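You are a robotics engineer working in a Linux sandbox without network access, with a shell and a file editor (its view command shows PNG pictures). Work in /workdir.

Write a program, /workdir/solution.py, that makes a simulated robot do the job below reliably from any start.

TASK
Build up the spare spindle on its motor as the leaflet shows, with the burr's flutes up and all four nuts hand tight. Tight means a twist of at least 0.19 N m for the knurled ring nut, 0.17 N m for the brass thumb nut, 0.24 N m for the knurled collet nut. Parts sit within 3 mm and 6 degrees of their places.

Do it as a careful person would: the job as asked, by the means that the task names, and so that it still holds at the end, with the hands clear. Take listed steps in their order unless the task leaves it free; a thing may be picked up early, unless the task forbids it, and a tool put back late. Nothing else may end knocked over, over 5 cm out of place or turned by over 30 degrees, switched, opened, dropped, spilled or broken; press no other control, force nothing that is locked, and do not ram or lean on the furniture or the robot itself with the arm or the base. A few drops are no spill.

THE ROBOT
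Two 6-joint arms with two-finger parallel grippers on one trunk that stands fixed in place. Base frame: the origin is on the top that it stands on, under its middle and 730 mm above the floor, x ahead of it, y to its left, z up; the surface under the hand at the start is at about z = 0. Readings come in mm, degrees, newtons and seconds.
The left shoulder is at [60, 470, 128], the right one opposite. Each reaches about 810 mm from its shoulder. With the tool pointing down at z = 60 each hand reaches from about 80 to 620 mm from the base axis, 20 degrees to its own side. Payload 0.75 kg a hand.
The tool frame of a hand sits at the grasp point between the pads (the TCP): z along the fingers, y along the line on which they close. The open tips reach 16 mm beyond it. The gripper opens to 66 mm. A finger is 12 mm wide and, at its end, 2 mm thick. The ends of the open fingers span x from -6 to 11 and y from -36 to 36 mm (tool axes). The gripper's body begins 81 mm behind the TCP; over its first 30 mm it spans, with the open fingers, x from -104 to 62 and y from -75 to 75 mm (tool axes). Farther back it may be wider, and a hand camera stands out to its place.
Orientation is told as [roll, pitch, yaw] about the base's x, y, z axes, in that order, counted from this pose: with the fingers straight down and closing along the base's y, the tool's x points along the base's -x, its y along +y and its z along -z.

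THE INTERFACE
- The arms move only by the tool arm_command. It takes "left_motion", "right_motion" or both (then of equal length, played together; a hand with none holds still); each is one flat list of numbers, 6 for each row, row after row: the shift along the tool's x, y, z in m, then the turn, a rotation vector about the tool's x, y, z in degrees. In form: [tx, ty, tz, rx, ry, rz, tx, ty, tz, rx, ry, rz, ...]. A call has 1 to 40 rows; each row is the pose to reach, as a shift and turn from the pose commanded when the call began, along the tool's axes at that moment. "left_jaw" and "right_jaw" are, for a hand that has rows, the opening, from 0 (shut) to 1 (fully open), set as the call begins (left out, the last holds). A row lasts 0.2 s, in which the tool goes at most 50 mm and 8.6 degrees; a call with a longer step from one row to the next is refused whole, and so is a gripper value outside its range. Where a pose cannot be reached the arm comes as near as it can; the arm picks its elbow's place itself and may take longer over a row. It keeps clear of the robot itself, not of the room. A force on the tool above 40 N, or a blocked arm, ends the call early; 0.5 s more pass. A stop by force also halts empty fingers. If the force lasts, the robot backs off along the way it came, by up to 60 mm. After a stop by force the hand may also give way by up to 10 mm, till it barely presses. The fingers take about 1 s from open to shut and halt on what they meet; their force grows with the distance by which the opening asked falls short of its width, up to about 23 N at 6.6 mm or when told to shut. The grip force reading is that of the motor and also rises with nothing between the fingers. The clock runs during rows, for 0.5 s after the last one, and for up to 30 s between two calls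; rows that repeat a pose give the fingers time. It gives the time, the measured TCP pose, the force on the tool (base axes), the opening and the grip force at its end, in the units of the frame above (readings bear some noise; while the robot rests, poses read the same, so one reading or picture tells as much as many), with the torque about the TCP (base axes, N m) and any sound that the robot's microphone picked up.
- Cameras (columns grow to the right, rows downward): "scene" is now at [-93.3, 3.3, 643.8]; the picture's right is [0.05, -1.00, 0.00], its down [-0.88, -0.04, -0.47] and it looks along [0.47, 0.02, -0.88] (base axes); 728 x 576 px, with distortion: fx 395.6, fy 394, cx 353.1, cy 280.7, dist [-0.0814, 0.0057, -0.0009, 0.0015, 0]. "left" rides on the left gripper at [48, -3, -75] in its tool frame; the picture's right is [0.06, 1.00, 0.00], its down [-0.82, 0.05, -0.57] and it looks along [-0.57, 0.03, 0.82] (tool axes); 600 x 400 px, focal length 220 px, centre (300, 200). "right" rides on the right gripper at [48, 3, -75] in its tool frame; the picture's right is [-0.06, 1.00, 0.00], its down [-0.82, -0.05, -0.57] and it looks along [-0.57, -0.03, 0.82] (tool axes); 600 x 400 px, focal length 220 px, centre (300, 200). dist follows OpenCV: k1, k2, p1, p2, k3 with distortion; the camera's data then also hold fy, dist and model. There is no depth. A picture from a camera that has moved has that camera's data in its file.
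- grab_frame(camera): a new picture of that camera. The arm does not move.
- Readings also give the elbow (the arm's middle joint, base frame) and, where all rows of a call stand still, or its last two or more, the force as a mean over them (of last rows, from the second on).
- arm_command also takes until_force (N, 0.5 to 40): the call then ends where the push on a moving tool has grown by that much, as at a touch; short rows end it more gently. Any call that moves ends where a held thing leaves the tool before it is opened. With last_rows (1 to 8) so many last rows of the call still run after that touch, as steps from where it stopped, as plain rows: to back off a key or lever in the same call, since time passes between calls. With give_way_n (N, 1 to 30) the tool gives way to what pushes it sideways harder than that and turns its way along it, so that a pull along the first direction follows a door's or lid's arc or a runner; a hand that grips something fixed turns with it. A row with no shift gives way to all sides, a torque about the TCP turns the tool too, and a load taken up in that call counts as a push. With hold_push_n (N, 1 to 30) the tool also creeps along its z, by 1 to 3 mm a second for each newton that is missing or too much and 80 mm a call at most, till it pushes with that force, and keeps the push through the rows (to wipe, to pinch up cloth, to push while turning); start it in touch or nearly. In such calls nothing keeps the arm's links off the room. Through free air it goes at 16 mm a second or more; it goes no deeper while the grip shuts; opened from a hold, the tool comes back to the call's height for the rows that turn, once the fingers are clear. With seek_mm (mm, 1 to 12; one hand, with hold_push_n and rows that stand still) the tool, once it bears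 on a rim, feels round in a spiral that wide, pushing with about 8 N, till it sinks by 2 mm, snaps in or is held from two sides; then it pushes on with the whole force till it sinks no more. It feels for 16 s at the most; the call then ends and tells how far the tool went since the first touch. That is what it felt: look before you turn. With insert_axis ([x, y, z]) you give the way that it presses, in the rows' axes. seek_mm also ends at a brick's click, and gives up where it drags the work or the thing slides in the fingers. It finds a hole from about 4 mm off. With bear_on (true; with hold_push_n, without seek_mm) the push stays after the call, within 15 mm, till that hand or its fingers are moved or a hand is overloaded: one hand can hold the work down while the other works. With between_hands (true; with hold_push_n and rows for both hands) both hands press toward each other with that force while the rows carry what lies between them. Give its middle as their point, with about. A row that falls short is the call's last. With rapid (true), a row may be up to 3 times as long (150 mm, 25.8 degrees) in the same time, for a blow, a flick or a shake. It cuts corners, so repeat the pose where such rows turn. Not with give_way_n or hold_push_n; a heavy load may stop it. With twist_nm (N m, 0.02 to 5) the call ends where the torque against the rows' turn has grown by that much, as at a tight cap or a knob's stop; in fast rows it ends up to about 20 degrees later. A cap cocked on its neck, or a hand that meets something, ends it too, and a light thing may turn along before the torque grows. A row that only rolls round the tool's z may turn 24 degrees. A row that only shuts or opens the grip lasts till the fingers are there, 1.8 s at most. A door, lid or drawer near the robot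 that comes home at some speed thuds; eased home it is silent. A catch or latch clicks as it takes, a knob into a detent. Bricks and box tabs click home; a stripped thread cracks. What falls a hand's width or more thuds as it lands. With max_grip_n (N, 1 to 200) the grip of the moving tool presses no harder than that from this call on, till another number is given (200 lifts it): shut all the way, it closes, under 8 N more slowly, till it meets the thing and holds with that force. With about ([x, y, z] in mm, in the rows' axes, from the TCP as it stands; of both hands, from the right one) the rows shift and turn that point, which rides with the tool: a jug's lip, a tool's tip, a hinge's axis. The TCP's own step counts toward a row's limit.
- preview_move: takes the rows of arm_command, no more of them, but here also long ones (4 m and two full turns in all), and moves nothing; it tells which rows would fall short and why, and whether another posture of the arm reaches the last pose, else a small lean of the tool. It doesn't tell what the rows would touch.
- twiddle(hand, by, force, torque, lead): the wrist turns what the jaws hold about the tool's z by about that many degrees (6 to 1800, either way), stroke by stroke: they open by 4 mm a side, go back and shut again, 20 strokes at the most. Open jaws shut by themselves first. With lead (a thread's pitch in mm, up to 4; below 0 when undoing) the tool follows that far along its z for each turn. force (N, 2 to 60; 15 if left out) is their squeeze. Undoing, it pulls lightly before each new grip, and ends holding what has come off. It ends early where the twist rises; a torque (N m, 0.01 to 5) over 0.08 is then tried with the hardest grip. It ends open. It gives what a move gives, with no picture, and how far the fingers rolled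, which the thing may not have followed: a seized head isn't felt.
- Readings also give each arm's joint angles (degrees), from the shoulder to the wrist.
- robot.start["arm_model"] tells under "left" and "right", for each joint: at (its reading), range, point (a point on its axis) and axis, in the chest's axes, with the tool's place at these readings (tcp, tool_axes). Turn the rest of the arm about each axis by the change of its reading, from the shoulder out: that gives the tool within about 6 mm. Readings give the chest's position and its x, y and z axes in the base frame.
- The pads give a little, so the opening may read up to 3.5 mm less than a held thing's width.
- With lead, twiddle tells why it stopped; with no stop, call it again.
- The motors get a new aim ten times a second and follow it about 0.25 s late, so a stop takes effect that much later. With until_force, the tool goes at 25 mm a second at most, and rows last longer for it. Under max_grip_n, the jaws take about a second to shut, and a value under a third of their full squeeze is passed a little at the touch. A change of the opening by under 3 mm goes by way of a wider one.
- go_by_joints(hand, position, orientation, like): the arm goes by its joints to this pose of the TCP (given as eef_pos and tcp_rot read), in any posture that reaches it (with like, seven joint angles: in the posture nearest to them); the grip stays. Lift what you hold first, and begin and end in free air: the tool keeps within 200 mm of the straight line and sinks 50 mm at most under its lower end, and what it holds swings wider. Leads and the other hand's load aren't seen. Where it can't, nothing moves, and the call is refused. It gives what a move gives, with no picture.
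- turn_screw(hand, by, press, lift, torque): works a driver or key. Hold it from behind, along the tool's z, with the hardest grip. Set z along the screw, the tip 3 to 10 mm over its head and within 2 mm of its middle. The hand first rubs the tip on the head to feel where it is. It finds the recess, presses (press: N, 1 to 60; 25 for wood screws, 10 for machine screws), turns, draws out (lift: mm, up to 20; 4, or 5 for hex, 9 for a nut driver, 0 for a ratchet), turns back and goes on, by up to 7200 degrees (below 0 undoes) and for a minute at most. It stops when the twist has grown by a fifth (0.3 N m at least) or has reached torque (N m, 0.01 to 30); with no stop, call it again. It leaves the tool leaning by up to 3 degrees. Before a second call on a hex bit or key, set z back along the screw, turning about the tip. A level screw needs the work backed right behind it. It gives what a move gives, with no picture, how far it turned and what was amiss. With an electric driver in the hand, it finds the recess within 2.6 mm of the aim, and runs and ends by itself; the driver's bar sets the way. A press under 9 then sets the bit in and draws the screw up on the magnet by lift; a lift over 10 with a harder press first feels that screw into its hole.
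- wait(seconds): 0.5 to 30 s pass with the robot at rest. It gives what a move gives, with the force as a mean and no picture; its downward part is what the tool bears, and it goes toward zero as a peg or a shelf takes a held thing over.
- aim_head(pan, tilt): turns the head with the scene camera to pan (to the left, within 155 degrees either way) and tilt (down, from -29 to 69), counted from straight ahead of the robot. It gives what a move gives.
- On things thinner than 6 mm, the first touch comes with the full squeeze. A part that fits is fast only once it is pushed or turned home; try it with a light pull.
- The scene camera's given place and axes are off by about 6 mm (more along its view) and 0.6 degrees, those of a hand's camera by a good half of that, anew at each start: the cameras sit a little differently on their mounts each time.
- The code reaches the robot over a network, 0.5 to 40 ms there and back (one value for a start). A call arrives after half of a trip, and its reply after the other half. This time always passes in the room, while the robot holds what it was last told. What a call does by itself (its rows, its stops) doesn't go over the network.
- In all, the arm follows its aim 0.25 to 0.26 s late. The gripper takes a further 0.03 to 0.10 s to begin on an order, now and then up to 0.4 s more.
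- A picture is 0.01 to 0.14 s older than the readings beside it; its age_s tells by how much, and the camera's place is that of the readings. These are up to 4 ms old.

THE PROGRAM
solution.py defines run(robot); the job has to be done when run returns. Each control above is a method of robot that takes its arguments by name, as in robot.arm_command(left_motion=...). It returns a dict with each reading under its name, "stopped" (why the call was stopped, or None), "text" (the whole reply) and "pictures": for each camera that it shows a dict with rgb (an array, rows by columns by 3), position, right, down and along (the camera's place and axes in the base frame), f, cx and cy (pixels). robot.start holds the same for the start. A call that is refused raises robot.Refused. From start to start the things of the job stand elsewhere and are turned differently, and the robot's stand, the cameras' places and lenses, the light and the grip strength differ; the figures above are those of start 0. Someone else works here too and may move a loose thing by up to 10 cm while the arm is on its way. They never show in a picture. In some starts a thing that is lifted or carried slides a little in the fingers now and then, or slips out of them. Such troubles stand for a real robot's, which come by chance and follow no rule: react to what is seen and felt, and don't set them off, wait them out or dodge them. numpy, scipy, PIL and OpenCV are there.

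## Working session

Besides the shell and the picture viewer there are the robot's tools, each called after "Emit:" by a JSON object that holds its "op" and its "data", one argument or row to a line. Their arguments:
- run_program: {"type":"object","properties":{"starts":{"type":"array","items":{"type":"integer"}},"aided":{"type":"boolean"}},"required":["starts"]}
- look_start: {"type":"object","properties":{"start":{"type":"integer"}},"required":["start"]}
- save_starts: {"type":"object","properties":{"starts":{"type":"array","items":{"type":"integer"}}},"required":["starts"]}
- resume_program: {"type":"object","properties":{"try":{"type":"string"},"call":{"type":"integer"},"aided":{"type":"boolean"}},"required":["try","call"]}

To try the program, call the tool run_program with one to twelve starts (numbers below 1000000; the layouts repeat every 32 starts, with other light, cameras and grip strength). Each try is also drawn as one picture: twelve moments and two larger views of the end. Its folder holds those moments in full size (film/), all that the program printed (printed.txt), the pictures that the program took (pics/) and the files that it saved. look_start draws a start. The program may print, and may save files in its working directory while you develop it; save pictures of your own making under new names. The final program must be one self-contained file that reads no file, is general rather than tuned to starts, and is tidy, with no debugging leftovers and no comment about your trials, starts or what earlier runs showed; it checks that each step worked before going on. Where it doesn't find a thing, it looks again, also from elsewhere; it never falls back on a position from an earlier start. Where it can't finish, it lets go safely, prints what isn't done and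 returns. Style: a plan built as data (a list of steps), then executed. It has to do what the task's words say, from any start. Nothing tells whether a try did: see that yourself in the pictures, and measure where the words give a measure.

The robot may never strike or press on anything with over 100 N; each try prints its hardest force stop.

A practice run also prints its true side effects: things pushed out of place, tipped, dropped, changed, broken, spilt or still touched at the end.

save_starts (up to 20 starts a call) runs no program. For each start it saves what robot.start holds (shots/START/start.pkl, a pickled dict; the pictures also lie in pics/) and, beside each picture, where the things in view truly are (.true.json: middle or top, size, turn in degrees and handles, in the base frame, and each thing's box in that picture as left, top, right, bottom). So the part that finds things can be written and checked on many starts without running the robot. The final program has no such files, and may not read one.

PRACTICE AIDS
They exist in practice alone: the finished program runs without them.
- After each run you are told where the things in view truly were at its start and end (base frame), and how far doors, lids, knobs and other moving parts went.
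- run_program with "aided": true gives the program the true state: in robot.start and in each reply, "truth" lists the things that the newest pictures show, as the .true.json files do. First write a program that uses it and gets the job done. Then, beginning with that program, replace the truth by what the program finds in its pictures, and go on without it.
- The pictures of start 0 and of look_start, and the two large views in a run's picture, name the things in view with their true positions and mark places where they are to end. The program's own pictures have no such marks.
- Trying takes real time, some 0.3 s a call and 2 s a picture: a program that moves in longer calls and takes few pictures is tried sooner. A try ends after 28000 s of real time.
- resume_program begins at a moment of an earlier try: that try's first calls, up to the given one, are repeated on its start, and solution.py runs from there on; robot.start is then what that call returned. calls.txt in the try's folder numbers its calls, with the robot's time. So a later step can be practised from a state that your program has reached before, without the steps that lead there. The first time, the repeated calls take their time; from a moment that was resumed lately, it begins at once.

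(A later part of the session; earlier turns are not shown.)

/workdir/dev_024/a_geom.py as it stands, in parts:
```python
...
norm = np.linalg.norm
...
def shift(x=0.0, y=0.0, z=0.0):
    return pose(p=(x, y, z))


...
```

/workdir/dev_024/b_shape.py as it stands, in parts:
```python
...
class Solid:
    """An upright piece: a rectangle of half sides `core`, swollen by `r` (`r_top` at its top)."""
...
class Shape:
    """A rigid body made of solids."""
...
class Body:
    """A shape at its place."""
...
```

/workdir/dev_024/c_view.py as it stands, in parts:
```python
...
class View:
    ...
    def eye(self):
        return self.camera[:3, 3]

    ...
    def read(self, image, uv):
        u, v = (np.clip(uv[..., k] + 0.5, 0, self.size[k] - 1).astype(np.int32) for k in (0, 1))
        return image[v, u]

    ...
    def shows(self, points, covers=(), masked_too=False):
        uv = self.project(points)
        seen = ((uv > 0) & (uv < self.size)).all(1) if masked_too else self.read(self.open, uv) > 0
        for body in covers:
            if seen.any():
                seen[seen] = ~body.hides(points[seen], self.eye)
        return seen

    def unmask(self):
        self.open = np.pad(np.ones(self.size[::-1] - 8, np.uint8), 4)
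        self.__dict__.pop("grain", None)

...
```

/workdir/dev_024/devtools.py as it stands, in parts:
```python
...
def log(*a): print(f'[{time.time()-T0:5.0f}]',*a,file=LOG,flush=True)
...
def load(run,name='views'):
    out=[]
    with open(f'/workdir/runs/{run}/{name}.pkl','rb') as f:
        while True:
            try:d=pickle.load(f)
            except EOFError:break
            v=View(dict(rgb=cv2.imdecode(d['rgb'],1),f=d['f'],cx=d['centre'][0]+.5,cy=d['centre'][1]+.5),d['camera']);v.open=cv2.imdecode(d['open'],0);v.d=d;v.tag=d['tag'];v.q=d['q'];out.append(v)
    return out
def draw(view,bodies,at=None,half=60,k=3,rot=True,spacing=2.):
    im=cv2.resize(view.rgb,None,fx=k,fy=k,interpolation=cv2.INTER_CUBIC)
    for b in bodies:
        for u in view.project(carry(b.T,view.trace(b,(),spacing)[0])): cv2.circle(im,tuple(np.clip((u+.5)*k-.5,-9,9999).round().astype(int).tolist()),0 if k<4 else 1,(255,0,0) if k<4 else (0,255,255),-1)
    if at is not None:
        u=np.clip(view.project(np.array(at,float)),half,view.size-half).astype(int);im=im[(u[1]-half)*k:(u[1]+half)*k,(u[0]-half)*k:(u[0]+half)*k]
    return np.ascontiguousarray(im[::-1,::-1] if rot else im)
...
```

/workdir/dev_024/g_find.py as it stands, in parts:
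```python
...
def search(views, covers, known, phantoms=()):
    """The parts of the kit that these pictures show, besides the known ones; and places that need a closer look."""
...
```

```bash
cd /workdir; cat /tmp/L; /tmp/L 024 155 | awk '/^== brass spacer/{p=1} p{print; n++} n>22{exit}' | cut -c1-220; cat /tmp/C.py; python /tmp/C.py 024_start155 left 232 240 | cut -c1-250
```

```text
#!/bin/bash
# L run start [from-pattern] [to-pattern] : filtered log
f=/workdir/runs/$1_start$2/log.txt
grep -v "the torque grew by\|preview_move\|arm_command stops so far: ., the hardest at .. N$\|go_by_joints stops" $f | cut -c9- | sed 's/; the commanded pose is now the measured one//; s/  */ /g; s/np.float64//g' | awk -v a="$3" -v b="$4" 'a==""||$0~a{on=1} on&&b!=""&&$0~b&&seen{exit} on{print;seen=1}'
== brass spacer (515.9, 232)
 inspect brass spacer [-156.44 294.67 7.65] 0 True 0.52 40 TRUE [-157. 294. 8.] tilt 0 yaw 133.0
 inspect brass spacer [-157.46 294.3 7.85] 0 True 0.61 107 TRUE [-157. 294. 8.] tilt 0 yaw 133.0
 # 237 arm_command stopped in row 8 (left hand): the force on the tool passed its limit at 49 N (the readings are from after the stop)
 NO VIEW the left arm was stopped on its way: stopped in row 8 (left hand): the force on the tool passed its limit at 49 N (the readings are from after the stop)
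 inspect brass spacer [-157.46 294.3 7.85] 0 True 0.61 107 TRUE [-157. 294. 8.] tilt 0 yaw 133.0
 grip brass spacer left 7.6 lean 20 [-1.08 -0. 20.16] to [0 0] 1 [-103. -6. 145. 2. 60. 4.] [ -70. 9. 97. -10. 57. -142.]
 close 0.92 [ 1.4 0.3 0.25 0.08 0.07 -0. ] 0.7 TRUE [-157. 294. 8.] tilt 0 yaw 133.0
 at [-4.81 -7.99 -3.86 0.65 -1.2 0.82] [-21.8, -12.2, 27.3]
 shut 33.0 [-1.39 -4.14 -0.42 0.28 -0.32 1.17]
 fits ([0.4, 0.2, 1.1, -0.4, 1.6, -0.1], 0.69) ([1.4, 0.3, 0.6, 0.1, -0.3, 0.3], 0.71) 0.82
 held foot [ 2.55 1.41 225.83] mid [ 2.65 1.42 233.7 ] 0.7 TRUE [ 3. 1. 234.] tilt 1 yaw -42.0
 down 4.5 [1.05 1.25] 221.0 [1.9, -4.3, 2.3] 0.3
 down 3.7 [0.53 0.59] 217.4 [1.0, -3.6, 2.1] 0.1
 down 4.0 [0.77 0.29] 213.4 [1.6, -5.3, 2.2] 0.1
 down 2.8 [0.69 0.2 ] 210.6 [1.3, -3.9, 2.4] 0.1
 down 36.9 [ 0.91 -0.52] 173.6 [1.1, -0.3, 1.7] 0.1
 down 3.6 [0.8 0.77] 170.0 [-0.4, -1.8, 1.7] 0.3
 down 3.3 [0.58 0.94] 166.7 [0.5, -1.6, 1.7] 0.2
 down 1.4 [ 0.71 -0.18] 165.4 [0.5, -1.2, 2.4] 0.2
 down 1.5 [ 0.72 -0.37] 163.9 [-0.1, -1.3, 1.9] 0.2
 down 1.5 [ 0.31 -0.5 ] 162.4 [-0.8, 0.3, 4.4] 0.2
 down 2.2 [-0.1 -0.19] 160.2 [-0.3, -0.7, 2.7] 0.2
import json,sys,numpy as np
np.set_printoptions(suppress=True,linewidth=200,precision=1)
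run,h,a0,a1=sys.argv[1],sys.argv[2],int(sys.argv[3]),int(sys.argv[4])
for l in open(f'/workdir/runs/{run}/calls.jsonl'):
    d=json.loads(l)
    if not a0<=d['n']<=a1 or d['call'] not in('arm_command','go_by_joints'):continue
    a=d['args'];m=np.array(a.get(h+'_motion',[0]*6)).reshape(-1,6)
    f=lambda v:' '.join(f'{x:.1f}' for x in v)
    print(d['n'],d['call'][0],len(m),f(m[-1]*(1e3,1e3,1e3,1,1,1)).replace('-0.0','0').replace('0.0','0'),'J%.2f'%a[h+'_jaw'] if h+'_jaw' in a else '','|',f(d[h+'_eef_pos']),'|',f(np.array(d[h+'_joint angles'])[[0,1,3,4,5,6]]),'|',*np.array(d[h+'_wrist_force']).round().astype(int),d[h+'_wrist_torque'][2],d[h+'_finger_gap'])
233 a 27 292.6 -57.6 -45.8 5.2 42.8 32.0 J1.00 | 40.3 300.7 73.4 | 99.2 -17.3 140.7 -2.4 70.5 -3.4 | 0 -4 0 0.0 65.7
235 a 13 11.3 17.7 11.8 20.3 10 -57.0 J1.00 | 61.5 307.7 65.2 | 74.8 -13.4 141.5 12.4 72.6 25.0 | 1 -2 0 0.01 65.7
237 a 28 -0.3 -3.9 -3.2 -2.1 -12.9 161.7 J1.00 | 56.8 315.1 70.5 | 73.8 -15.8 142.8 14.0 73.8 -3.2 | -2 1 0 0.05 65.7
238 g 1 0 0 0 0 0 0  | 56.9 315.5 69.6 | 73.8 -15.5 142.8 13.9 73.8 -3.2 | 0 1 2 0.0 65.7
```

```bash
cd /workdir; cat dev/e_parts.py; python /tmp/C.py 024_start155 left 232 252 | cut -c1-250; ls runs/024_start155 runs/024_start155/film | head -40
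```

```text
from d_arm import *

# ---------------------------------------------------------------- the kit

MAT, FLANGE, SHAFT_STEP, SHAFT_TOP, STUD_TOP = 12.0, 94.1, 164.5, 216.5, 190.5
STUDS, DOWEL_HOLES = ((0, 49), (0, -49)), ((28, 28), (-28, -28))
BURR_HOLE = (95, -290)

BOARD = Solid(0, MAT, 1, (128, 338), (15.2, 0), rims=(False, True))
RACK = Solid(MAT, 24.2, 3, (17.2, 97), (95, -209.7), rims=(False, True), holes_below=(),
             holes=((95, -130, 4.1), (95, -180, 4.1), (95, -235, 7.5), (*BURR_HOLE, 4.1)))
PLATE = Solid(MAT, 20.2, 2, (56.9, 66.8), rims=(False, True))
KIT_BOARD = Shape(BOARD, RACK, Solid(MAT, 12.3, 0.2, (7, 75), (-103.8, 0), rims=(False, True)))
MOTOR = Shape(
    PLATE,
    Solid(20, 78.5, 5, (30, 35), rims=(False, False)),
    Solid(78.5, FLANGE, 5.5, (32.5, 54.5), holes=tuple((*at, 4.7) for at in DOWEL_HOLES), holes_below=()),
    Solid(FLANGE, SHAFT_STEP, 12.3),
    Solid(SHAFT_STEP, SHAFT_TOP, 10.7, holes=((0, 0, 8.5),), holes_below=(), rims=(False, True)),
    *(Solid(FLANGE, STUD_TOP, 2.7, at=at) for at in STUDS))
BOLT_HEADS = Shape(*(Solid(20.2, 23, 5.5, at=at, lines=((23, 2.5),)) for at in itertools.product((-47.3, 47.3), (-57, 57))))
RIG = Shape(*KIT_BOARD.solids, *MOTOR.solids)

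SHEET = Shape(Solid(-3, 0, 0.2, (148.5, 210), (148.5, 0), rims=(False, True)))
SHEET_FOOT = Shape(Solid(0, 6, 1, (96, 210), (96, 0)))
SHEET_LEAN = pose(ry(-60.3), (0, 0, 6))


def ring(height, outer, inner, **more):
    return Solid(0, height, outer, holes=((0, 0, inner),), bevel=1.15, **more)


@dataclass(eq=False)
class Kind:
    """A sort of part. Its frame is at the middle of its foot, with z along its axis."""
    name: str
    count: int
    colour: str
    shape: Shape
    width: float                  # where it is pinched
    heights: tuple                # at which it may be pinched, the best one first
    either_way: bool = False      # it is the same upside down
    round: bool = True            # else it is the same after half a turn
    lying: float = 90.0           # its tilt when it lies on its side


DOWEL = Kind("steel dowel", 2, "steel", Shape(Solid(0, 29.8, 3.8, bevel=0.9)), 8, (24, 15), either_way=True)
SHIELD = Kind("end shield", 1, "black", Shape(
    Solid(0, 10.2, 5, (33, 54.8), holes=tuple((*at, 4.3) for at in STUDS) + tuple((*at, 5) for at in DOWEL_HOLES),
          holes_below=()),
    Solid(10.2, 22, 23, holes=((0, 0, 13.5),), holes_below=())), 46, (17,), round=False)
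BEARING = Kind("ball bearing", 2, "red", Shape(ring(12, 23.4, 12.7, lines=((12, 15.8), (12, 19.9), (0, 15.8), (0, 19.9)))),
               47, (7,), either_way=True)
SPACER = Kind("brass spacer", 1, "brass", Shape(ring(15.75, 16.95, 13)), 34, (9,), either_way=True)
RING_NUT = Kind("knurled ring nut", 1, "blue", Shape(ring(10.8, 19.6, 12.9)), 40, (6.5,), either_way=True)
HOUSING = Kind("nose housing", 1, "steel", Shape(
    Solid(0, 76, 29, holes=((0, 0, 11.8),), holes_below=((0, 0, 24.4),), bevel=0.5),
    *(Solid(66.3, 76, 2, (9, 15), (0, side * 43), holes=((0, side * 49, 4.9),), holes_below=((0, side * 49, 3.8),))
      for side in (1, -1))), 58, (64, 48, 38, 30), round=False)
THUMB_NUT = Kind("brass thumb nut", 2, "brass", Shape(
    Solid(0, 4, 6.8, holes_below=((0, 0, 3.4),)),
    Solid(4, 14.7, 10.6, holes=((0, 0, 3.4),), holes_below=(), bevel=0.7)), 22, (10,))
DUST_RING = Kind("dust ring", 1, "orange", Shape(ring(9.75, 18.85, 11.2)), 38, (6,), either_way=True)
COLLET = Kind("spring collet", 1, "steel", Shape(
    Solid(0, 19, 6.2, r_top=8.5, holes_below=((0, 0, 4.5),), rims=(True, False)),
    Solid(19, 27, 8.5, r_top=7.95, holes=((0, 0, 3.2),), holes_below=(), rims=(False, True))), 17, (23, 15), lying=84)
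BURR = Kind("gold trimming burr", 1, "purple", Shape(
    Solid(0, 35.5, 2.75), Solid(35.5, 41.1, 4.25), Solid(41.1, 61.9, 3.95, rims=(False, True))), 8, (52,), lying=88)
COLLET_NUT = Kind("knurled collet nut", 1, "black", Shape(
    Solid(0, 20, 15.65, holes_below=((0, 0, 11),)),
    Solid(20, 24, 14.7, r_top=14.15, holes=((0, 0, 5.5),), holes_below=(), rims=(False, True))), 32, (13,))
KINDS = (SHIELD, HOUSING, BEARING, RING_NUT, DUST_RING, BURR, SPACER, THUMB_NUT, COLLET_NUT, COLLET, DOWEL)


class Part(Body):
    """A part of the kit, where it is thought to be."""

    def __init__(self, kind, T, flat=True):
        super().__init__(kind.shape, T)
        self.kind, self.flat = kind, flat
        self.score, self.share, self.fitted = 0.0, 0.0, False

    @property
    def tilt(self):
        tilt = angle(self.T[:3, 2], UP)
        return min(tilt, 180 - tilt) if self.kind.either_way else tilt

    def meets(self, other):
        """Whether the two would take up the same room."""
        return Obstacles([other]).room(self.shape.cloud, self.T) < -3


def ground(xy, floor=0.0):
    """The height of what a loose part would rest on, unless a floor lies above that."""
    heights = np.zeros(len(xy))
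    for solid in (BOARD, RACK, PLATE):
        heights[(np.abs(xy - solid.at) < np.add(solid.core, solid.r)).all(1)] = solid.z1
    return np.maximum(heights, floor)


def rested(shape, R, xy, floor=0.0):
    """The pose of a shape turned by R and let down with its middle over xy."""
    T = pose(R, np.r_[xy, 0] - R @ shape.middle)
    points = carry(T, shape.skin(4)[0])
    return shift(z=(ground(points[:, :2], floor) - points[:, 2]).max()) @ T


def fixtures(stand):
    """What the arms must keep off besides the kit: the table, the walls and the robot's own mast and feet."""
    room = Shape(Solid(-40, 0, 1, (900, 1200)), Solid(0, 1200, 1, (900, 50), (0, 640)), Solid(0, 1200, 1, (50, 1200), (430, 0)))
    mast = Shape(Solid(0, 25, 58, at=(8, 0)), Solid(0, 700, 32))
    feet = Shape(*(Solid(0, top, r, at=tuple(SHOULDERS[hand][:2])) for hand in HANDS for top, r in ((15, 108), (110, 80), (190, 70))))
    return [Body(room, np.eye(4)), Body(mast, stand), Body(feet, stand)]
233 a 27 292.6 -57.6 -45.8 5.2 42.8 32.0 J1.00 | 40.3 300.7 73.4 | 99.2 -17.3 140.7 -2.4 70.5 -3.4 | 0 -4 0 0.0 65.7
235 a 13 11.3 17.7 11.8 20.3 10 -57.0 J1.00 | 61.5 307.7 65.2 | 74.8 -13.4 141.5 12.4 72.6 25.0 | 1 -2 0 0.01 65.7
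237 a 28 -0.3 -3.9 -3.2 -2.1 -12.9 161.7 J1.00 | 56.8 315.1 70.5 | 73.8 -15.8 142.8 14.0 73.8 -3.2 | -2 1 0 0.05 65.7
238 g 1 0 0 0 0 0 0  | 56.9 315.5 69.6 | 73.8 -15.5 142.8 13.9 73.8 -3.2 | 0 1 2 0.0 65.7
242 a 10 -11.7 -35.4 10.1 -25.4 2.5 33.8 J1.00 | 26.2 298.6 62.5 | 103.4 -10.1 137.9 -2.1 72.4 -3.9 | 1 2 -1 0.04 65.7
244 a 4 3.3 -0.1 41.8 0.3 0 0.1 J0.73 | 26.8 307.4 29.4 | 103.6 -7.2 143.0 -1.9 63.3 -3.5 | -7 -3 16 -0.06 46.7
245 a 4 1.0 0.3 10.2 0 0 0.3  | 20.8 307.9 21.1 | 104.5 -6.3 143.9 -0.9 60.3 -3.4 | -16 -7 26 0.0 45.7
246 a 1 3.5 1.4 1.8 -0.1 0.8 0.2  | 20.9 308.2 20.9 | 104.5 -6.3 144.0 -0.9 60.3 -3.5 | -18 -8 24 0.01 45.6
247 a 1 2.4 1.5 1.7 -0.1 0.5 0.2  | 20.9 309.1 20.8 | 104.6 -6.5 144.2 -0.9 60.3 -4.3 | -22 -12 27 -0.2 44.8
248 a 2 0 0 0 0 0 0 J0.00 | 25.8 312.3 18.7 | 104.0 -6.2 144.7 -1.6 60.2 -4.9 | -13 -8 18 0.02 33.0
249 a 4 5.0 -1.3 -29.8 -0.1 -1.7 0.5  | 34.3 320.0 40.5 | 102.8 -10.9 144.2 -2.6 66.7 -5.9 | 0 1 -5 0.02 33.0
250 a 23 -119.5 225.3 -292.8 51.5 -8.6 -165.2  | 173.7 43.5 275.2 | 72.0 7.6 72.7 6.8 86.1 134.4 | -3 5 -5 0.0 33.0
251 a 8 -11.3 -14.8 24.7 2.5 3.4 -13.3  | 193.1 35.7 245.7 | 69.6 7.4 79.3 8.0 76.9 145.1 | 2 -7 3 -0.01 33.0
runs/024_start155:
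calls.jsonl
calls.txt
film
film.png
log.txt
looks.pkl
pics
printed.txt
solution.py
views.pkl

runs/024_start155/film:
00_0s.png
01_30s.png
02_100s.png
03_166s.png
04_291s.png
05_441s.png
06_610s.png
07_809s.png
08_1110s.png
09_1301s.png
10_1522s.png
11_1695s.png
```

View /workdir/runs/024_start155/film.png

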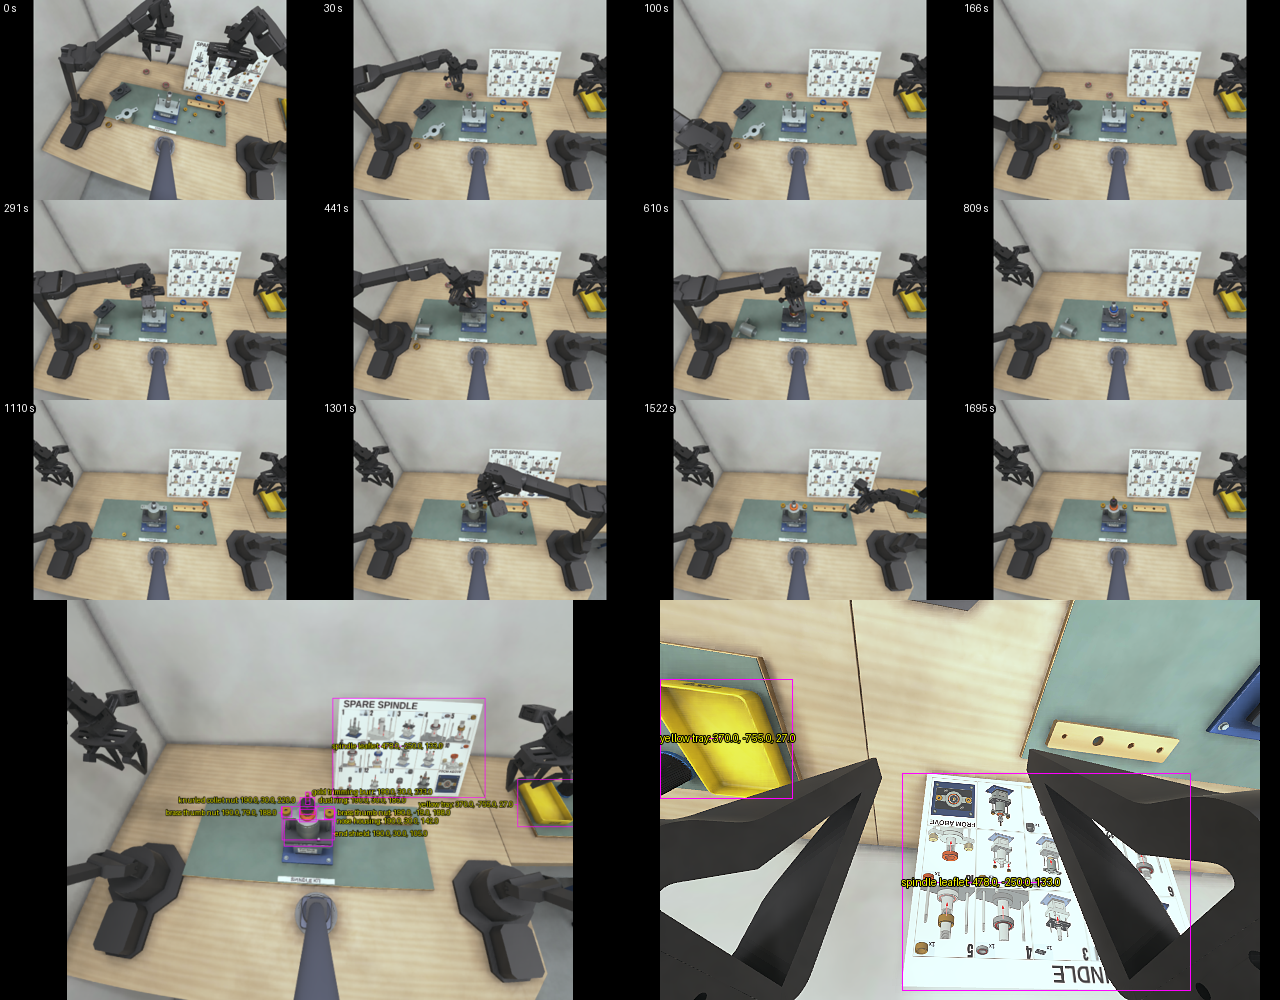

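```bash
cd /workdir; /tmp/L 024 155 | grep -v "^ down\|hover\|^ W" | awk 'NR<=34' | cut -c1-330; /tmp/L 024 155 "== nose" "== brass th" | grep -v "^ down\|hover\|^ W" | head -12 | cut -c1-250; cat /tmp/show.py
```

```text
 found [(' bearing', [194.0, 43.0, 6.0], 0, 0.83), (' bearing', [276.0, 204.0, 6.0], 0, 0.74), ('ring nut', [141.0, -174.0, 17.0], 0, 0.67), ('ust ring', [142.0, -314.0, 17.0], 0, 0.79), ('ing burr', [95.0, -290.0, 42.0], 1, 0.74), ('humb nut', [21.0, -161.0, 20.0], 0, 0.88), ('s spacer', [-153.0, 294.0, 8.0], 0, 0.69), ('humb n
 found [] unclear [(' housing', [-299.0, 465.0, 29.0], 4)]
 inspect nose housing [-298.29 458.42 28.94] 90 True 0.66 109 TRUE [-90. 191. 50.] tilt 0 yaw -48.0
 inspect nose housing [-298.29 458.42 28.94] 90 True 0.66 109 TRUE [-90. 191. 50.] tilt 0 yaw -48.0
 inspect nose housing [-310.95 464.93 28.27] 89 True 0.28 -8 TRUE [-90. 191. 50.] tilt 0 yaw -48.0
 found [] unclear []
 found [] unclear []
 perched (array([-14., 18., 123.]), 90, 0.22, -38) (array([ -9., 25., 123.]), 90, 0.13, -38) (array([ 26., -58., 123.]), 90, 0.13, -58) TRUE [-74. 263. 41.] tilt 90 yaw 0.0
== steel dowel (215.0, 77)
 inspect steel dowel [ -28.88 -134.84 26.94] 0 True 0.9 32 TRUE [ -29. -136. 27.] tilt 0 yaw 17.0
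 inspect steel dowel [ -28.95 -135.11 27.01] 0 True 0.88 59 TRUE [ -29. -136. 27.] tilt 0 yaw 17.0
 grip steel dowel left 4.8 lean 10 [ 5.17 -0. 33.84] to [28 28] 1 [-80. 45. 55. -0. 69. 13.] [-66. 20. 85. -8. 77. 109.]
 close 0.83 [ 0.11 -0.23 0.01 -0.11 0.13 -0.01] 0.89 TRUE [ -29. -136. 27.] tilt 0 yaw 17.0
 at [ 0.26 0.42 -0.65 -0.1 -0.06 0.02] [-2.6, 10.5, -0.4]
 shut 6.6 [-0.25 0.53 -0.66 -0.07 -0.16 0.12]
 fits ([-0.4, 0.0, -0.4, -0.4, -1.1, 0.1], 0.73) ([-0.6, -0.0, -0.2, -0.5, -0.9, 0.1], 0.76) 0.74
 held foot [ 27.84 27.61 115.93] mid [ 28.06 27.84 130.83] 1.2 TRUE [ 27. 28. 130.] tilt 0 yaw -64.0
 sits 1.07 1.07 [27.95 27.87 82.19] 0.5
 TRUE [28. 28. 97.] tilt 0 yaw -64.0 (307.0, 108)
== steel dowel (307.0, 108)
 inspect steel dowel [ 67.92 -335.93 26.95] 0 True 0.92 31 TRUE [ 68. -336. 27.] tilt 0 yaw -14.0
 inspect steel dowel [ 68.02 -335.85 26.86] 0 True 0.85 57 TRUE [ 68. -336. 27.] tilt 0 yaw -14.0
 grip steel dowel right 4.0 lean 20 [10.21 0. 32.75] to [-28 -28] 1 [ 25. -9. 141. 26. 47. -99.] [ 86. 21. 86. -21. 66. 73.]
 close 0.86 [ 0.06 0.04 0.02 -0.02 -0.04 -0.01] 0.93 TRUE [ 68. -336. 27.] tilt 0 yaw -14.0
 at [-0.03 -0.33 -0.41 0.19 0.2 0.16] [2.0, 1.3, -2.6]
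 shut 6.7 [ 0.4 -0.3 -0.68 0.19 0.1 0.16]
 fits ([-0.3, -0.4, -0.3, 0.3, -1.1, -0.3], 0.85) ([-0.2, -0.3, -1.5, 0.4, -0.5, -0.3], 0.82) 0.83
 held foot [-27.21 -27.52 114.86] mid [-27.71 -27.57 129.75] 2.0 TRUE [-27. -27. 130.] tilt 0 yaw -99.0
 sits 0.99 0.99 [-28.08 -28.1 82.05] 0.6
 TRUE [-28. -28. 97.] tilt 0 yaw -99.0 (362.9, 139)
== end shield (362.9, 139)
 inspect end shield [ 64.34 311.4 22.98] 0 True 0.88 195 TRUE [ 64. 311. 23.] tilt 0 yaw -33.0
 grip end shield left 12.4 lean 30 [10.5 0. 30.92] to [0 0] 1 [-24. -28. 161. -32. 22. 55.] [-66. 7. 106. -25. 45. 57.]
 close 0.78 [ 0.01 -0.24 0.07 0.13 -0.13 -0.21] 0.75 TRUE [ 64. 311. 23.] tilt 0 yaw -33.0
== nose housing (747.3, 399)
 found [('ust ring', [142.0, -314.0, 17.0], 0, 0.74), ('ing burr', [95.0, -290.0, 42.0], 1, 0.78), ('humb nut', [21.0, -161.0, 19.0], 0, 0.9), ('humb nut', [40.0, -103.0, 19.0], 0, 0.89), (' housing', [-74.0, 241.0, 41.0], 90, 0.76), ('llet nut', [53
 inspect nose housing [-73.93 241.87 40.9 ] 90 True 0.78 102 TRUE [-74. 242. 41.] tilt 90 yaw -18.0
 inspect nose housing [-73.65 241.45 41.56] 90 True 0.71 192 TRUE [-74. 242. 41.] tilt 90 yaw -18.0
 grip nose housing left 17.6 lean 70 [37.71 0. 30.7 ] to [0 0] 1 [ -49. -18. 148. -29. 55. -102.] [-51. 36. 77. -60. 102. 123.]
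 close 1.0 [ 0.25 0.05 -0.18 0.18 -0.13 -0.99] 0.84 TRUE [-74. 242. 41.] tilt 90 yaw -18.0
 at [-1.28 0.24 2.5 -0.32 -0.65 -0.12] [0.4, -1.0, -3.7]
 shut 56.3 [-0.95 0.32 1.77 -0.13 -0.54 -0.09]
 # 440 arm_command stopped in row 10 (left hand): the held thing left the tool
 TROUBLE the nose housing slipped from the fingers (859.0, 441)
 sits 0.33 0.33 [ -0.17 -0.47 105.1 ] 1.0
 TRUE [-73. 194. 41.] tilt 90 yaw -21.0 (872.0, 446)
import sys;sys.path.insert(0,'/workdir/dev')
from devtools import *
K={k.name:k for k in KINDS}
def crops(run,sel,half=60,k=3):
    V=load(run);out=[]
    for i,v in enumerate(V):
        if 'bodies' in v.d and sel(i,v):
            n,T=v.d['bodies'][0];b=Part(K[n],T);im=draw(v,[b],b.middle,half,k);cv2.putText(im,f'{i} {v.tag}',(2,12),0,.45,(255,255,0));out.append(im)
    return out
def grid(ims,cols):
    ims=ims+[ims[0]*0]*(-len(ims)%cols);cv2.imwrite('/tmp/m.png',np.vstack([np.hstack(ims[i:i+cols]) for i in range(0,len(ims),cols)])[:,:,::-1])
```

```bash
cd /workdir; python - <<'E'
import cv2,numpy as np
F='runs/024_start155/film/'
I=[cv2.imread(F+f) for f in ('02_100s.png','03_166s.png','04_291s.png','07_809s.png')]
print(I[0].shape)
h,w=I[0].shape[:2]
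C=[cv2.resize(i[int(.38*h):int(.95*h),0:int(.45*w)],None,fx=2,fy=2,interpolation=cv2.INTER_CUBIC) for i in I]
C=[(255*(c/255)**.7).astype(np.uint8) for c in C]
cv2.imwrite('/tmp/m.png',np.vstack([np.hstack(C[:2]),np.hstack(C[2:])]))
E
```

```text
(400, 640, 3)
```

View /tmp/m.png

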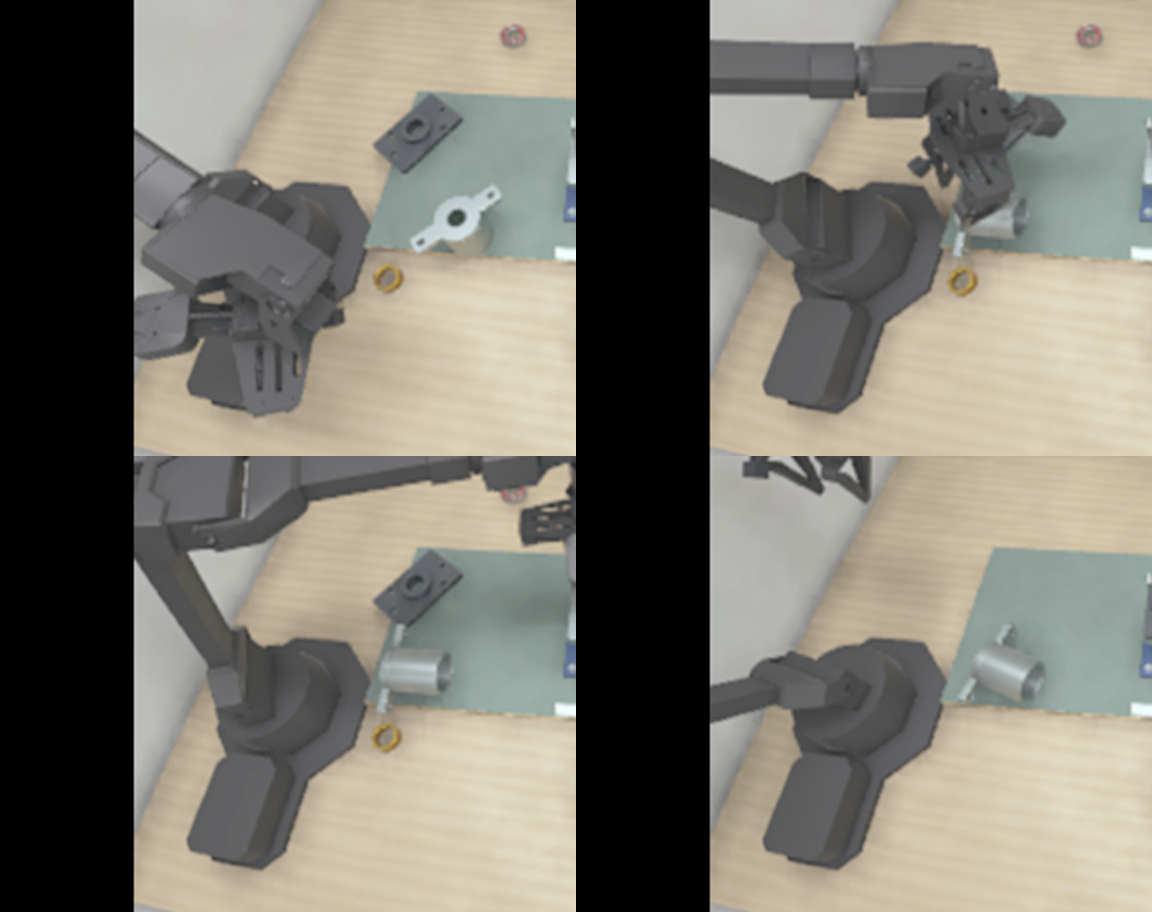

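```bash
cd /workdir; /tmp/L 024 155 | head -1 | cut -c300-900; cat dev/devtools.py | head -70; python - <<'E'
import json,numpy as np
for l in open('/workdir/runs/024_start155/calls.jsonl'):
    d=json.loads(l)
    if d['n']>77:break
    if d['call'] in('arm_command',):
        h='left' if 'left_motion' in d['args'] else 'right'
        print(d['n'],h[0],round(d['time']),np.round(d[h+'_eef_pos']).astype(int),np.round(d[h+'_wrist_force']).astype(int))
E
```

```text
294.0, 8.0], 0, 0.69), ('humb nut', [40.0, -103.0, 19.0], 0, 0.91), ('d shield', [65.0, 312.0, 22.0], 0, 0.89), ('llet nut', [53.0, -294.0, 24.0], 0, 0.85), ('g collet', [-56.0, -259.0, 25.0], 0, 0.81), ('el dowel', [68.0, -336.0, 27.0], 0, 0.76), ('el dowel', [-29.0, -136.0, 27.0], 0, 0.73)] unclear [('el dowel', [-95.0, 218.0, 29.0], 6), (' housing', [-299.0, 465.0, 29.0], 4), ('el dowel', [-113.0, 165.0, 4.0], 3)]
import sys,pickle,time,json
from k_main import *
import a_geom,j_work,i_bench
np.set_printoptions(suppress=True,linewidth=200,precision=2)
LOG=open('log.txt','a');T0=time.time()
def log(*a): print(f'[{time.time()-T0:5.0f}]',*a,file=LOG,flush=True)
N=[0]
def keep(view,tag,**k):
    N[0]+=1;d=dict(rgb=cv2.imencode('.png',view.rgb)[1],open=cv2.imencode('.png',view.open)[1],f=view.f,centre=view.centre,camera=view.camera,q=getattr(view,'q',None),tag=tag,**k)
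    with open('views.pkl','ab') as f: pickle.dump(d,f)
def keep_look(b,arm,view,covers):
    K={id(k.shape):k.name for k in KINDS};M=[t for t in getattr(b.robot,'last',[]) if t['name']=='spindle motor']
    d=dict(rgb=cv2.imencode('.png',view.rgb)[1],open=cv2.imencode('.png',view.open)[1],f=view.f,centre=view.centre,camera=view.camera,q=view.q,tag='look',hand=arm.hand,root=arm.root,lens=arm.lens,n=b.robot.n,
           covers=[(K[id(c.shape)],c.T.copy(),getattr(c,'fitted',None)) for c in covers],motor=b.motor.T.copy(),truth=M and (np.array(M[0]['centre'])-b.m,M[0]['yaw'],M[0]['tilt']),load=arm.load and arm.load.kind.name)
    with open('looks.pkl','ab') as f: pickle.dump(d,f)
def load(run,name='views'):
    out=[]
    with open(f'/workdir/runs/{run}/{name}.pkl','rb') as f:
        while True:
            try:d=pickle.load(f)
            except EOFError:break
            v=View(dict(rgb=cv2.imdecode(d['rgb'],1),f=d['f'],cx=d['centre'][0]+.5,cy=d['centre'][1]+.5),d['camera']);v.open=cv2.imdecode(d['open'],0);v.d=d;v.tag=d['tag'];v.q=d['q'];out.append(v)
    return out
def draw(view,bodies,at=None,half=60,k=3,rot=True,spacing=2.):
    im=cv2.resize(view.rgb,None,fx=k,fy=k,interpolation=cv2.INTER_CUBIC)
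    for b in bodies:
        for u in view.project(carry(b.T,view.trace(b,(),spacing)[0])): cv2.circle(im,tuple(np.clip((u+.5)*k-.5,-9,9999).round().astype(int).tolist()),0 if k<4 else 1,(255,0,0) if k<4 else (0,255,255),-1)
    if at is not None:
        u=np.clip(view.project(np.array(at,float)),half,view.size-half).astype(int);im=im[(u[1]-half)*k:(u[1]+half)*k,(u[0]-half)*k:(u[0]+half)*k]
    return np.ascontiguousarray(im[::-1,::-1] if rot else im)
sys.path.insert(0,'/workdir');from mont import mont
class Rec:
    """Logs every call of the robot to calls.jsonl and keeps the newest truth."""
    def __init__(s,robot):
        s.robot=robot;s.start=robot.start;s.Refused=robot.Refused;s.f=open('calls.jsonl','a');s.truth={};s.n=0;s.take(robot.start)
    def take(s,r):
        T=r.get('truth') or []
        for t in T:
            for k in [k for k,u in s.truth.items() if u['name']==t['name'] and (norm(np.subtract(u['centre'],t['centre']))<4 or not any(w in t['name'] for w in('dowel','bearing','thumb')))]: del s.truth[k]
        for t in T: s.truth[t['name'],tuple(t['centre'])]=t
        if T: s.last=T
    def __getattr__(s,name):
        def call(**k):
            r=getattr(s.robot,name)(**k);s.n+=1;s.take(r)
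            extra=[l for l in r.get('text','').split('\n') if not l.startswith(('left_','right_','left joints','right joints','time:','chest','head pan')) and 'stops so far' not in l]
            if name=='preview_move': return r
            d={a:b for a,b in r.items() if a not in('text','pictures','truth')};d.update(call=name,n=s.n,args={a:(b if not a.endswith('motion') else np.round(b,5).tolist()) for a,b in k.items()},extra=extra)
            s.f.write(json.dumps(d,default=lambda x:np.asarray(x).tolist())+'\n');s.f.flush()
            if name not in('grab_frame','aim_head') and (r.get('stopped') or extra): 'as much as was asked' in str(r.get('stopped')) and name=='arm_command' or log('  #',s.n,name,(' | '.join(extra) or r['stopped'])[:400])
            return r
        return call

import builtins
builtins.keep_look=keep_look;builtins.log=log;builtins.keep=keep
class P(pickle.Pickler):
    def persistent_id(s,o):
        if isinstance(o,Kind):return('k',o.name)
        if isinstance(o,Rec):return('r',0)
        if isinstance(o,View):return('v',0)
        if o is RIG:return('g',0)
        if isinstance(o,Shape):
            for k in KINDS:
                if o is k.shape:return('s',k.name)
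def save(o,name):
    with open(name,'wb') as f:P(f).dump(o)
def restore(name,robot):
    K={k.name:k for k in KINDS}
    class U(pickle.Unpickler):
        def persistent_load(s,i):return {'k':lambda:K[i[1]],'s':lambda:K[i[1]].shape,'r':lambda:robot,'g':lambda:RIG,'v':lambda:None}[i[0]]()
    return U(open(name,'rb')).load()
3 l 6 [237 434 276] [ 4 -2  3]
4 r 9 [ 235 -433  276] [2 0 2]
7 l 17 [186 196 249] [-2  4 -3]
9 l 20 [ 68 234 173] [ 0 -4  2]
11 l 24 [227 389 182] [ 3 -2  2]
13 l 27 [346 273 158] [-4  3 -2]
15 l 30 [329 108 166] [-5  4 -2]
17 l 34 [237 434 276] [ 3 -1  2]
18 r 38 [ 184 -141  255] [-2 -5 -3]
20 r 41 [  71 -196  160] [1 4 1]
22 r 45 [ 197 -316  164] [3 3 1]
24 r 48 [ 312 -204  167] [-3 -4 -2]
26 r 51 [308 -90 164] [-3 -6 -1]
28 r 84 [ 235 -434  275] [3 0 2]
29 l 91 [ 24 282 140] [ 0 -2  3]
30 l 95 [-88 367  92] [0 0 3]
32 l 100 [-73 379 116] [-2 -5  0]
34 l 111 [235 414 355] [ 0 -1 -4]
35 l 114 [235 434 275] [2 0 4]
36 r 118 [ 88 -78 104] [0 0 3]
38 r 122 [  43 -158  110] [-1  1 -4]
40 r 124 [  74 -288  116] [0 3 1]
42 r 127 [ 177 -318  113] [1 2 2]
44 r 130 [ 328 -273  116] [-4 -3 -1]
46 r 133 [ 183 -158  112] [ 2  5 -1]
48 r 136 [ 305 -132  112] [-2 -4 -1]
50 r 138 [310   5 113] [-4 -8 -3]
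52 r 156 [ 236 -435  276] [3 2 2]
53 l 160 [ 61 104  90] [ 0 -1  2]
55 l 164 [ 59 196 117] [ 0  1 -4]
57 l 166 [112 310 105] [0 0 1]
59 l 170 [203 376 115] [ 3 -2  2]
61 l 172 [307 331 108] [-4  3  0]
63 l 175 [187 213 116] [ 1 -2 -1]
65 l 177 [309 188 110] [-3  3 -1]
67 l 180 [313  54 115] [-3  6 -1]
69 l 198 [208  77 241] [ 3 -6  2]
71 l 202 [154  69 243] [ 0 -5  2]
73 l 207 [236 434 276] [ 3 -1  2]
74 r 211 [149 -10 239] [ 0 -6 -2]
76 r 215 [208 -19 239] [-3 -6 -2]
```

View /tmp/m.png

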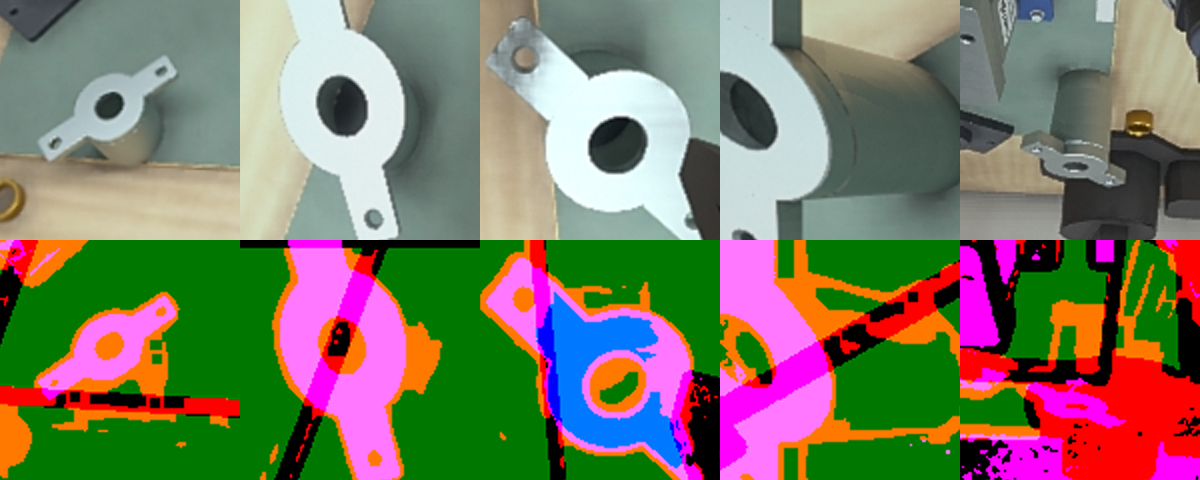

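```bash
cd /workdir; python - <<'E'
import glob,re,collections
for f in sorted(glob.glob('runs/02[0134]_start*/log.txt')):
    L=open(f).read().split('\n');first=[l for l in L if ' found ' in l][:1]
    if not first:continue
    names=re.findall(r"\('(.{8})'",first[0].split('unclear')[0]);c=collections.Counter(names)
    want={' bearing':2,'ring nut':1,'ust ring':1,'ing burr':1,'humb nut':2,'s spacer':1,'d shield':1,' housing':1,'llet nut':1,'g collet':1,'el dowel':2}
    miss=[k for k in want if c[k]<want[k]]
    t=[l for l in L if '==' in l][:1]
    if miss:print(f[5:-8],miss,t and t[0][-16:])
E
python - <<'E'
import glob,re,numpy as np
F=[]
for f in sorted(glob.glob('/workdir/runs/02[0134]_start*/log.txt')):
    for l in open(f):
        m=re.search(r'\]\s+at \[(.*?)\] \[(.*?)\]',l)
        if m:
            d=np.array(m[1].split(),float);w=np.array(m[2].split(','),float);F.append((np.linalg.norm(w),w[2],np.linalg.norm(d[:3]),f[14:-8]))
print(len(F));F.sort(key=lambda e:-e[1])
for e in F[:10]:print(np.round(e[:3],1),e[3])
E
```

```text
020_start120 [' housing', 'el dowel'] owel (103.1, 43)
020_start8 ['el dowel'] []
021_start57 ['el dowel'] dowel (86.7, 31)
021_start8 ['ing burr'] dowel (87.2, 31)
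024_start152 ['el dowel'] dowel (86.8, 31)
024_start155 [' housing'] owel (215.0, 77)
658
[37.  27.3 10.1] 024_start155
[15.2 15.   3.2] 020_start101
[7.7 7.6 0.8] 024_start100
[6.7 6.4 2. ] 024_start152
[7.3 5.1 0.7] 020_start20
[4.9 4.9 2.1] 024_start152
[4.5 3.9 0.7] 023_start105
[3.9 3.6 0.6] 023_start45
[3.6 3.4 0.5] 020_start101
[3.5 3.4 0.8] 020_start20
```

```bash
cd /workdir; export OPENBLAS_NUM_THREADS=1; cat > /tmp/tail.py <<'E'
import sys;sys.path.insert(0,'/tmp')
from h155 import *
V=load('024_start155');m=np.array([190,30,0])
S=Shape(*(s for y in (470,-470) for s in (Solid(0,58,12,(55,40),(60-130,y)),Solid(0,10,102,at=(60,y)))))
b=Body(S,shift(*-m));ims=[]
for v in V[:40]:
    p=np.array([-70,470,30.])-m
    for p in (p,p*(1,1,1)-(0,940,0)):
        if v.shows(p[None],[],True).any() and len(ims)<8:
            v.unmask();v.rgb=(255*(v.rgb/255)**.6).astype(np.uint8);ims.append(draw(v,[b],p,110,2,rot=False,spacing=3));print(v.tag,v.eye.round())
ims=ims+[ims[0]*0]*(-len(ims)%4);cv2.imwrite('/tmp/m.png',np.vstack([np.hstack(ims[i:i+4]) for i in range(0,len(ims),4)])[:,:,::-1])
E
timeout 300 python /tmp/tail.py; cat dev/b_shape.py | head -120
```

```text
head [-283.  -25.  661.]
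head [-283.  -25.  661.]
survey [-29. 204. 331.]
survey [117. 140. 233.]
survey [ -25. -211.  337.]
survey [-114. -281.  234.]
survey [  98. -179.  231.]
near [-251.  253.  108.]
from a_geom import *

# ---------------------------------------------------------------- shapes

QUARTER_TURN = rz(-90)
SLABS = np.array([[1, 0], [0, 1], [0.5 ** 0.5, 0.5 ** 0.5], [0.5 ** 0.5, -0.5 ** 0.5]])


@functools.cache
def round_about(core, radius, step):
    """Points of a rectangle, and normals that lead from them to evenly spread points of its swollen outline."""
    count = max(2, round(np.pi * radius / 2 / step))
    turned = (np.arange(4 * count) + 0.5) * np.pi / 2 / count
    out = np.c_[np.cos(turned), np.sin(turned), 0 * turned]
    base = np.sign(out) * (*core, 0)
    for k, side in itertools.product((0, 1), (-1, 1)):
        count = round(2 * core[k] / step)
        way = np.tile(side * np.eye(3)[1 - k], (count, 1))
        along = np.outer((np.arange(count) + 0.5) * 2 / max(count, 1) - 1, core[k] * np.eye(3)[k])
        base, out = np.r_[base, along + way * core[1 - k]], np.r_[out, way]
    return base, out


@dataclass
class Solid:
    """An upright piece: a rectangle of half sides `core`, swollen by `r` (`r_top` at its top)."""
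    z0: float
    z1: float
    r: float
    core: tuple = (0.0, 0.0)
    at: tuple = (0.0, 0.0)
    r_top: float = None
    holes: tuple = ()        # (x, y, radius), open at the top
    holes_below: tuple = None
    lines: tuple = ()        # (z, radius) of painted rings
    rims: tuple = (True, True)
    bevel: float = 0.0       # by which the lower edges seem to stand above the foot

    def __post_init__(self):
        self.r_top = self.r if self.r_top is None else self.r_top
        self.holes_below = self.holes if self.holes_below is None else self.holes_below

    def outline(self, r, z, step):
        """Points round the piece at height z, and the outward normal at each."""
        base, out = round_about(self.core, self.r, step)
        return base + r * out + (*self.at, z), out

    def edges(self, eye, step):
        """(points, tangents) of the rims and flanks that face the eye."""
        found = []
        slope = (self.r_top - self.r) / (self.z1 - self.z0)
        faces = ((self.z0, self.r, -1, self.holes_below), (self.z1, self.r_top, 1, self.holes))
        for (z, r, way, holes), sharp in zip(faces, self.rims):
            facing = (eye[2] - z) * way > 0
            if sharp:
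                p, out = self.outline(r, z + self.bevel * (way < 0), step)
                keep = facing | (((eye - p) * (out - slope * UP)).sum(1) > 0)
                found.append((p[keep], out[keep] @ QUARTER_TURN))
            rings = [(*self.at, radius) for height, radius in self.lines if height == z and facing]
            for x, y, radius in list(holes) + rings:
                p, out = Solid(0, 1, radius, at=(x, y)).outline(radius, z + self.bevel * (way < 0), step * 0.7)
                found.append((p, out @ QUARTER_TURN))
        n = max(1, round((self.z1 - self.z0) / step))
        rise = (np.arange(n) + 0.5) / n * (self.z1 - self.z0)
        for corner in itertools.product((-1, 1), repeat=2) if any(self.core) else [(0, 0)]:
            centre = np.multiply(corner, self.core) + self.at
            to_eye = eye[:2] - centre
            cosine = (self.r + slope * (eye[2] - self.z0)) / max(norm(to_eye), 1e-6)
            for side in (-1, 1) if abs(cosine) < 0.97 else ():
                out = level(heading(to_eye) + side * np.degrees(np.arccos(cosine)))
                if (out[:2] * corner >= 0).all():
                    along = UP + slope * out
                    found.append((np.r_[centre, self.z0] + self.r * out + rise[:, None] * along, np.tile(along, (n, 1))))
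        return found

    def hull(self):
        """Points enough to draw the piece's silhouette."""
        step = max(4.0, max(*self.core, self.z1 - self.z0) / 8)
        return np.concatenate([self.outline(self.r + t * (self.r_top - self.r), self.z0 + t * (self.z1 - self.z0), step)[0]
                               for t in np.linspace(0, 1, 2 + int((self.z1 - self.z0) / 40))])

    def hides(self, points, eye, skin=0.2):
        """Which of the points this piece hides from the eye."""
        p = points - (*self.at, 0)
        d = eye - points
        d[np.abs(d) < 1e-9] = 1e-9
        r = min(self.r, self.r_top) - skin
        ends = np.array([(self.z0 + skin - p[:, 2]) / d[:, 2], (self.z1 - skin - p[:, 2]) / d[:, 2]])
        near, far = np.maximum(ends.min(0), 0), np.minimum(ends.max(0), 1)
        if any(self.core):
            half = np.abs(SLABS) @ self.core + r * np.abs(SLABS).max(1)
            off, rate = p[:, :2] @ SLABS.T, d[:, :2] @ SLABS.T + 1e-12
            mid, span = -off / rate, half / np.abs(rate)
            near, far = np.maximum(near, (mid - span).max(1)), np.minimum(far, (mid + span).min(1))
        else:
            a, b = (d[:, :2] ** 2).sum(1), (p[:, :2] * d[:, :2]).sum(1)
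            span = np.sqrt(np.maximum(b * b - a * ((p[:, :2] ** 2).sum(1) - r * r), 0))
            near, far = np.maximum(near, (-b - span) / a), np.minimum(far, (-b + span) / a)
        hidden = far > near + 1e-6
        for (x, y, above), (_, _, below) in zip(self.holes, self.holes_below):
            ends = points + np.array([near, far])[:, :, None] * d
            bore = np.where(ends[..., 2] > (self.z0 + self.z1) / 2, above, below) + skin
            hidden &= (np.hypot(ends[..., 0] - x, ends[..., 1] - y) > bore).any(0)
        return hidden

    def skin(self, step):
        """Points spread over the flank and the two faces, with their normals."""
        found = []
        for t in np.linspace(0, 1, max(2, round((self.z1 - self.z0) / step) + 1)):
            found.append(self.outline(self.r + t * (self.r_top - self.r), self.z0 + t * (self.z1 - self.z0), step))
        half = np.add(self.core, max(self.r, self.r_top))
        xy = np.array(list(itertools.product(*(np.linspace(-h, h, max(3, round(2 * h / step) + 1)) for h in half)))) + self.at
        for z, r, way, holes in ((self.z0, self.r, -1, self.holes_below), (self.z1, self.r_top, 1, self.holes)):
            keep = norm(np.maximum(np.abs(xy - self.at) - self.core, 0), axis=1) < r
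            for x, y, radius in holes:
                keep &= norm(xy - (x, y), axis=1) > radius
            found.append((np.c_[xy[keep], np.full(keep.sum(), z)], np.tile(way * UP, (keep.sum(), 1))))
        return tuple(np.concatenate(part) for part in zip(*found))
```

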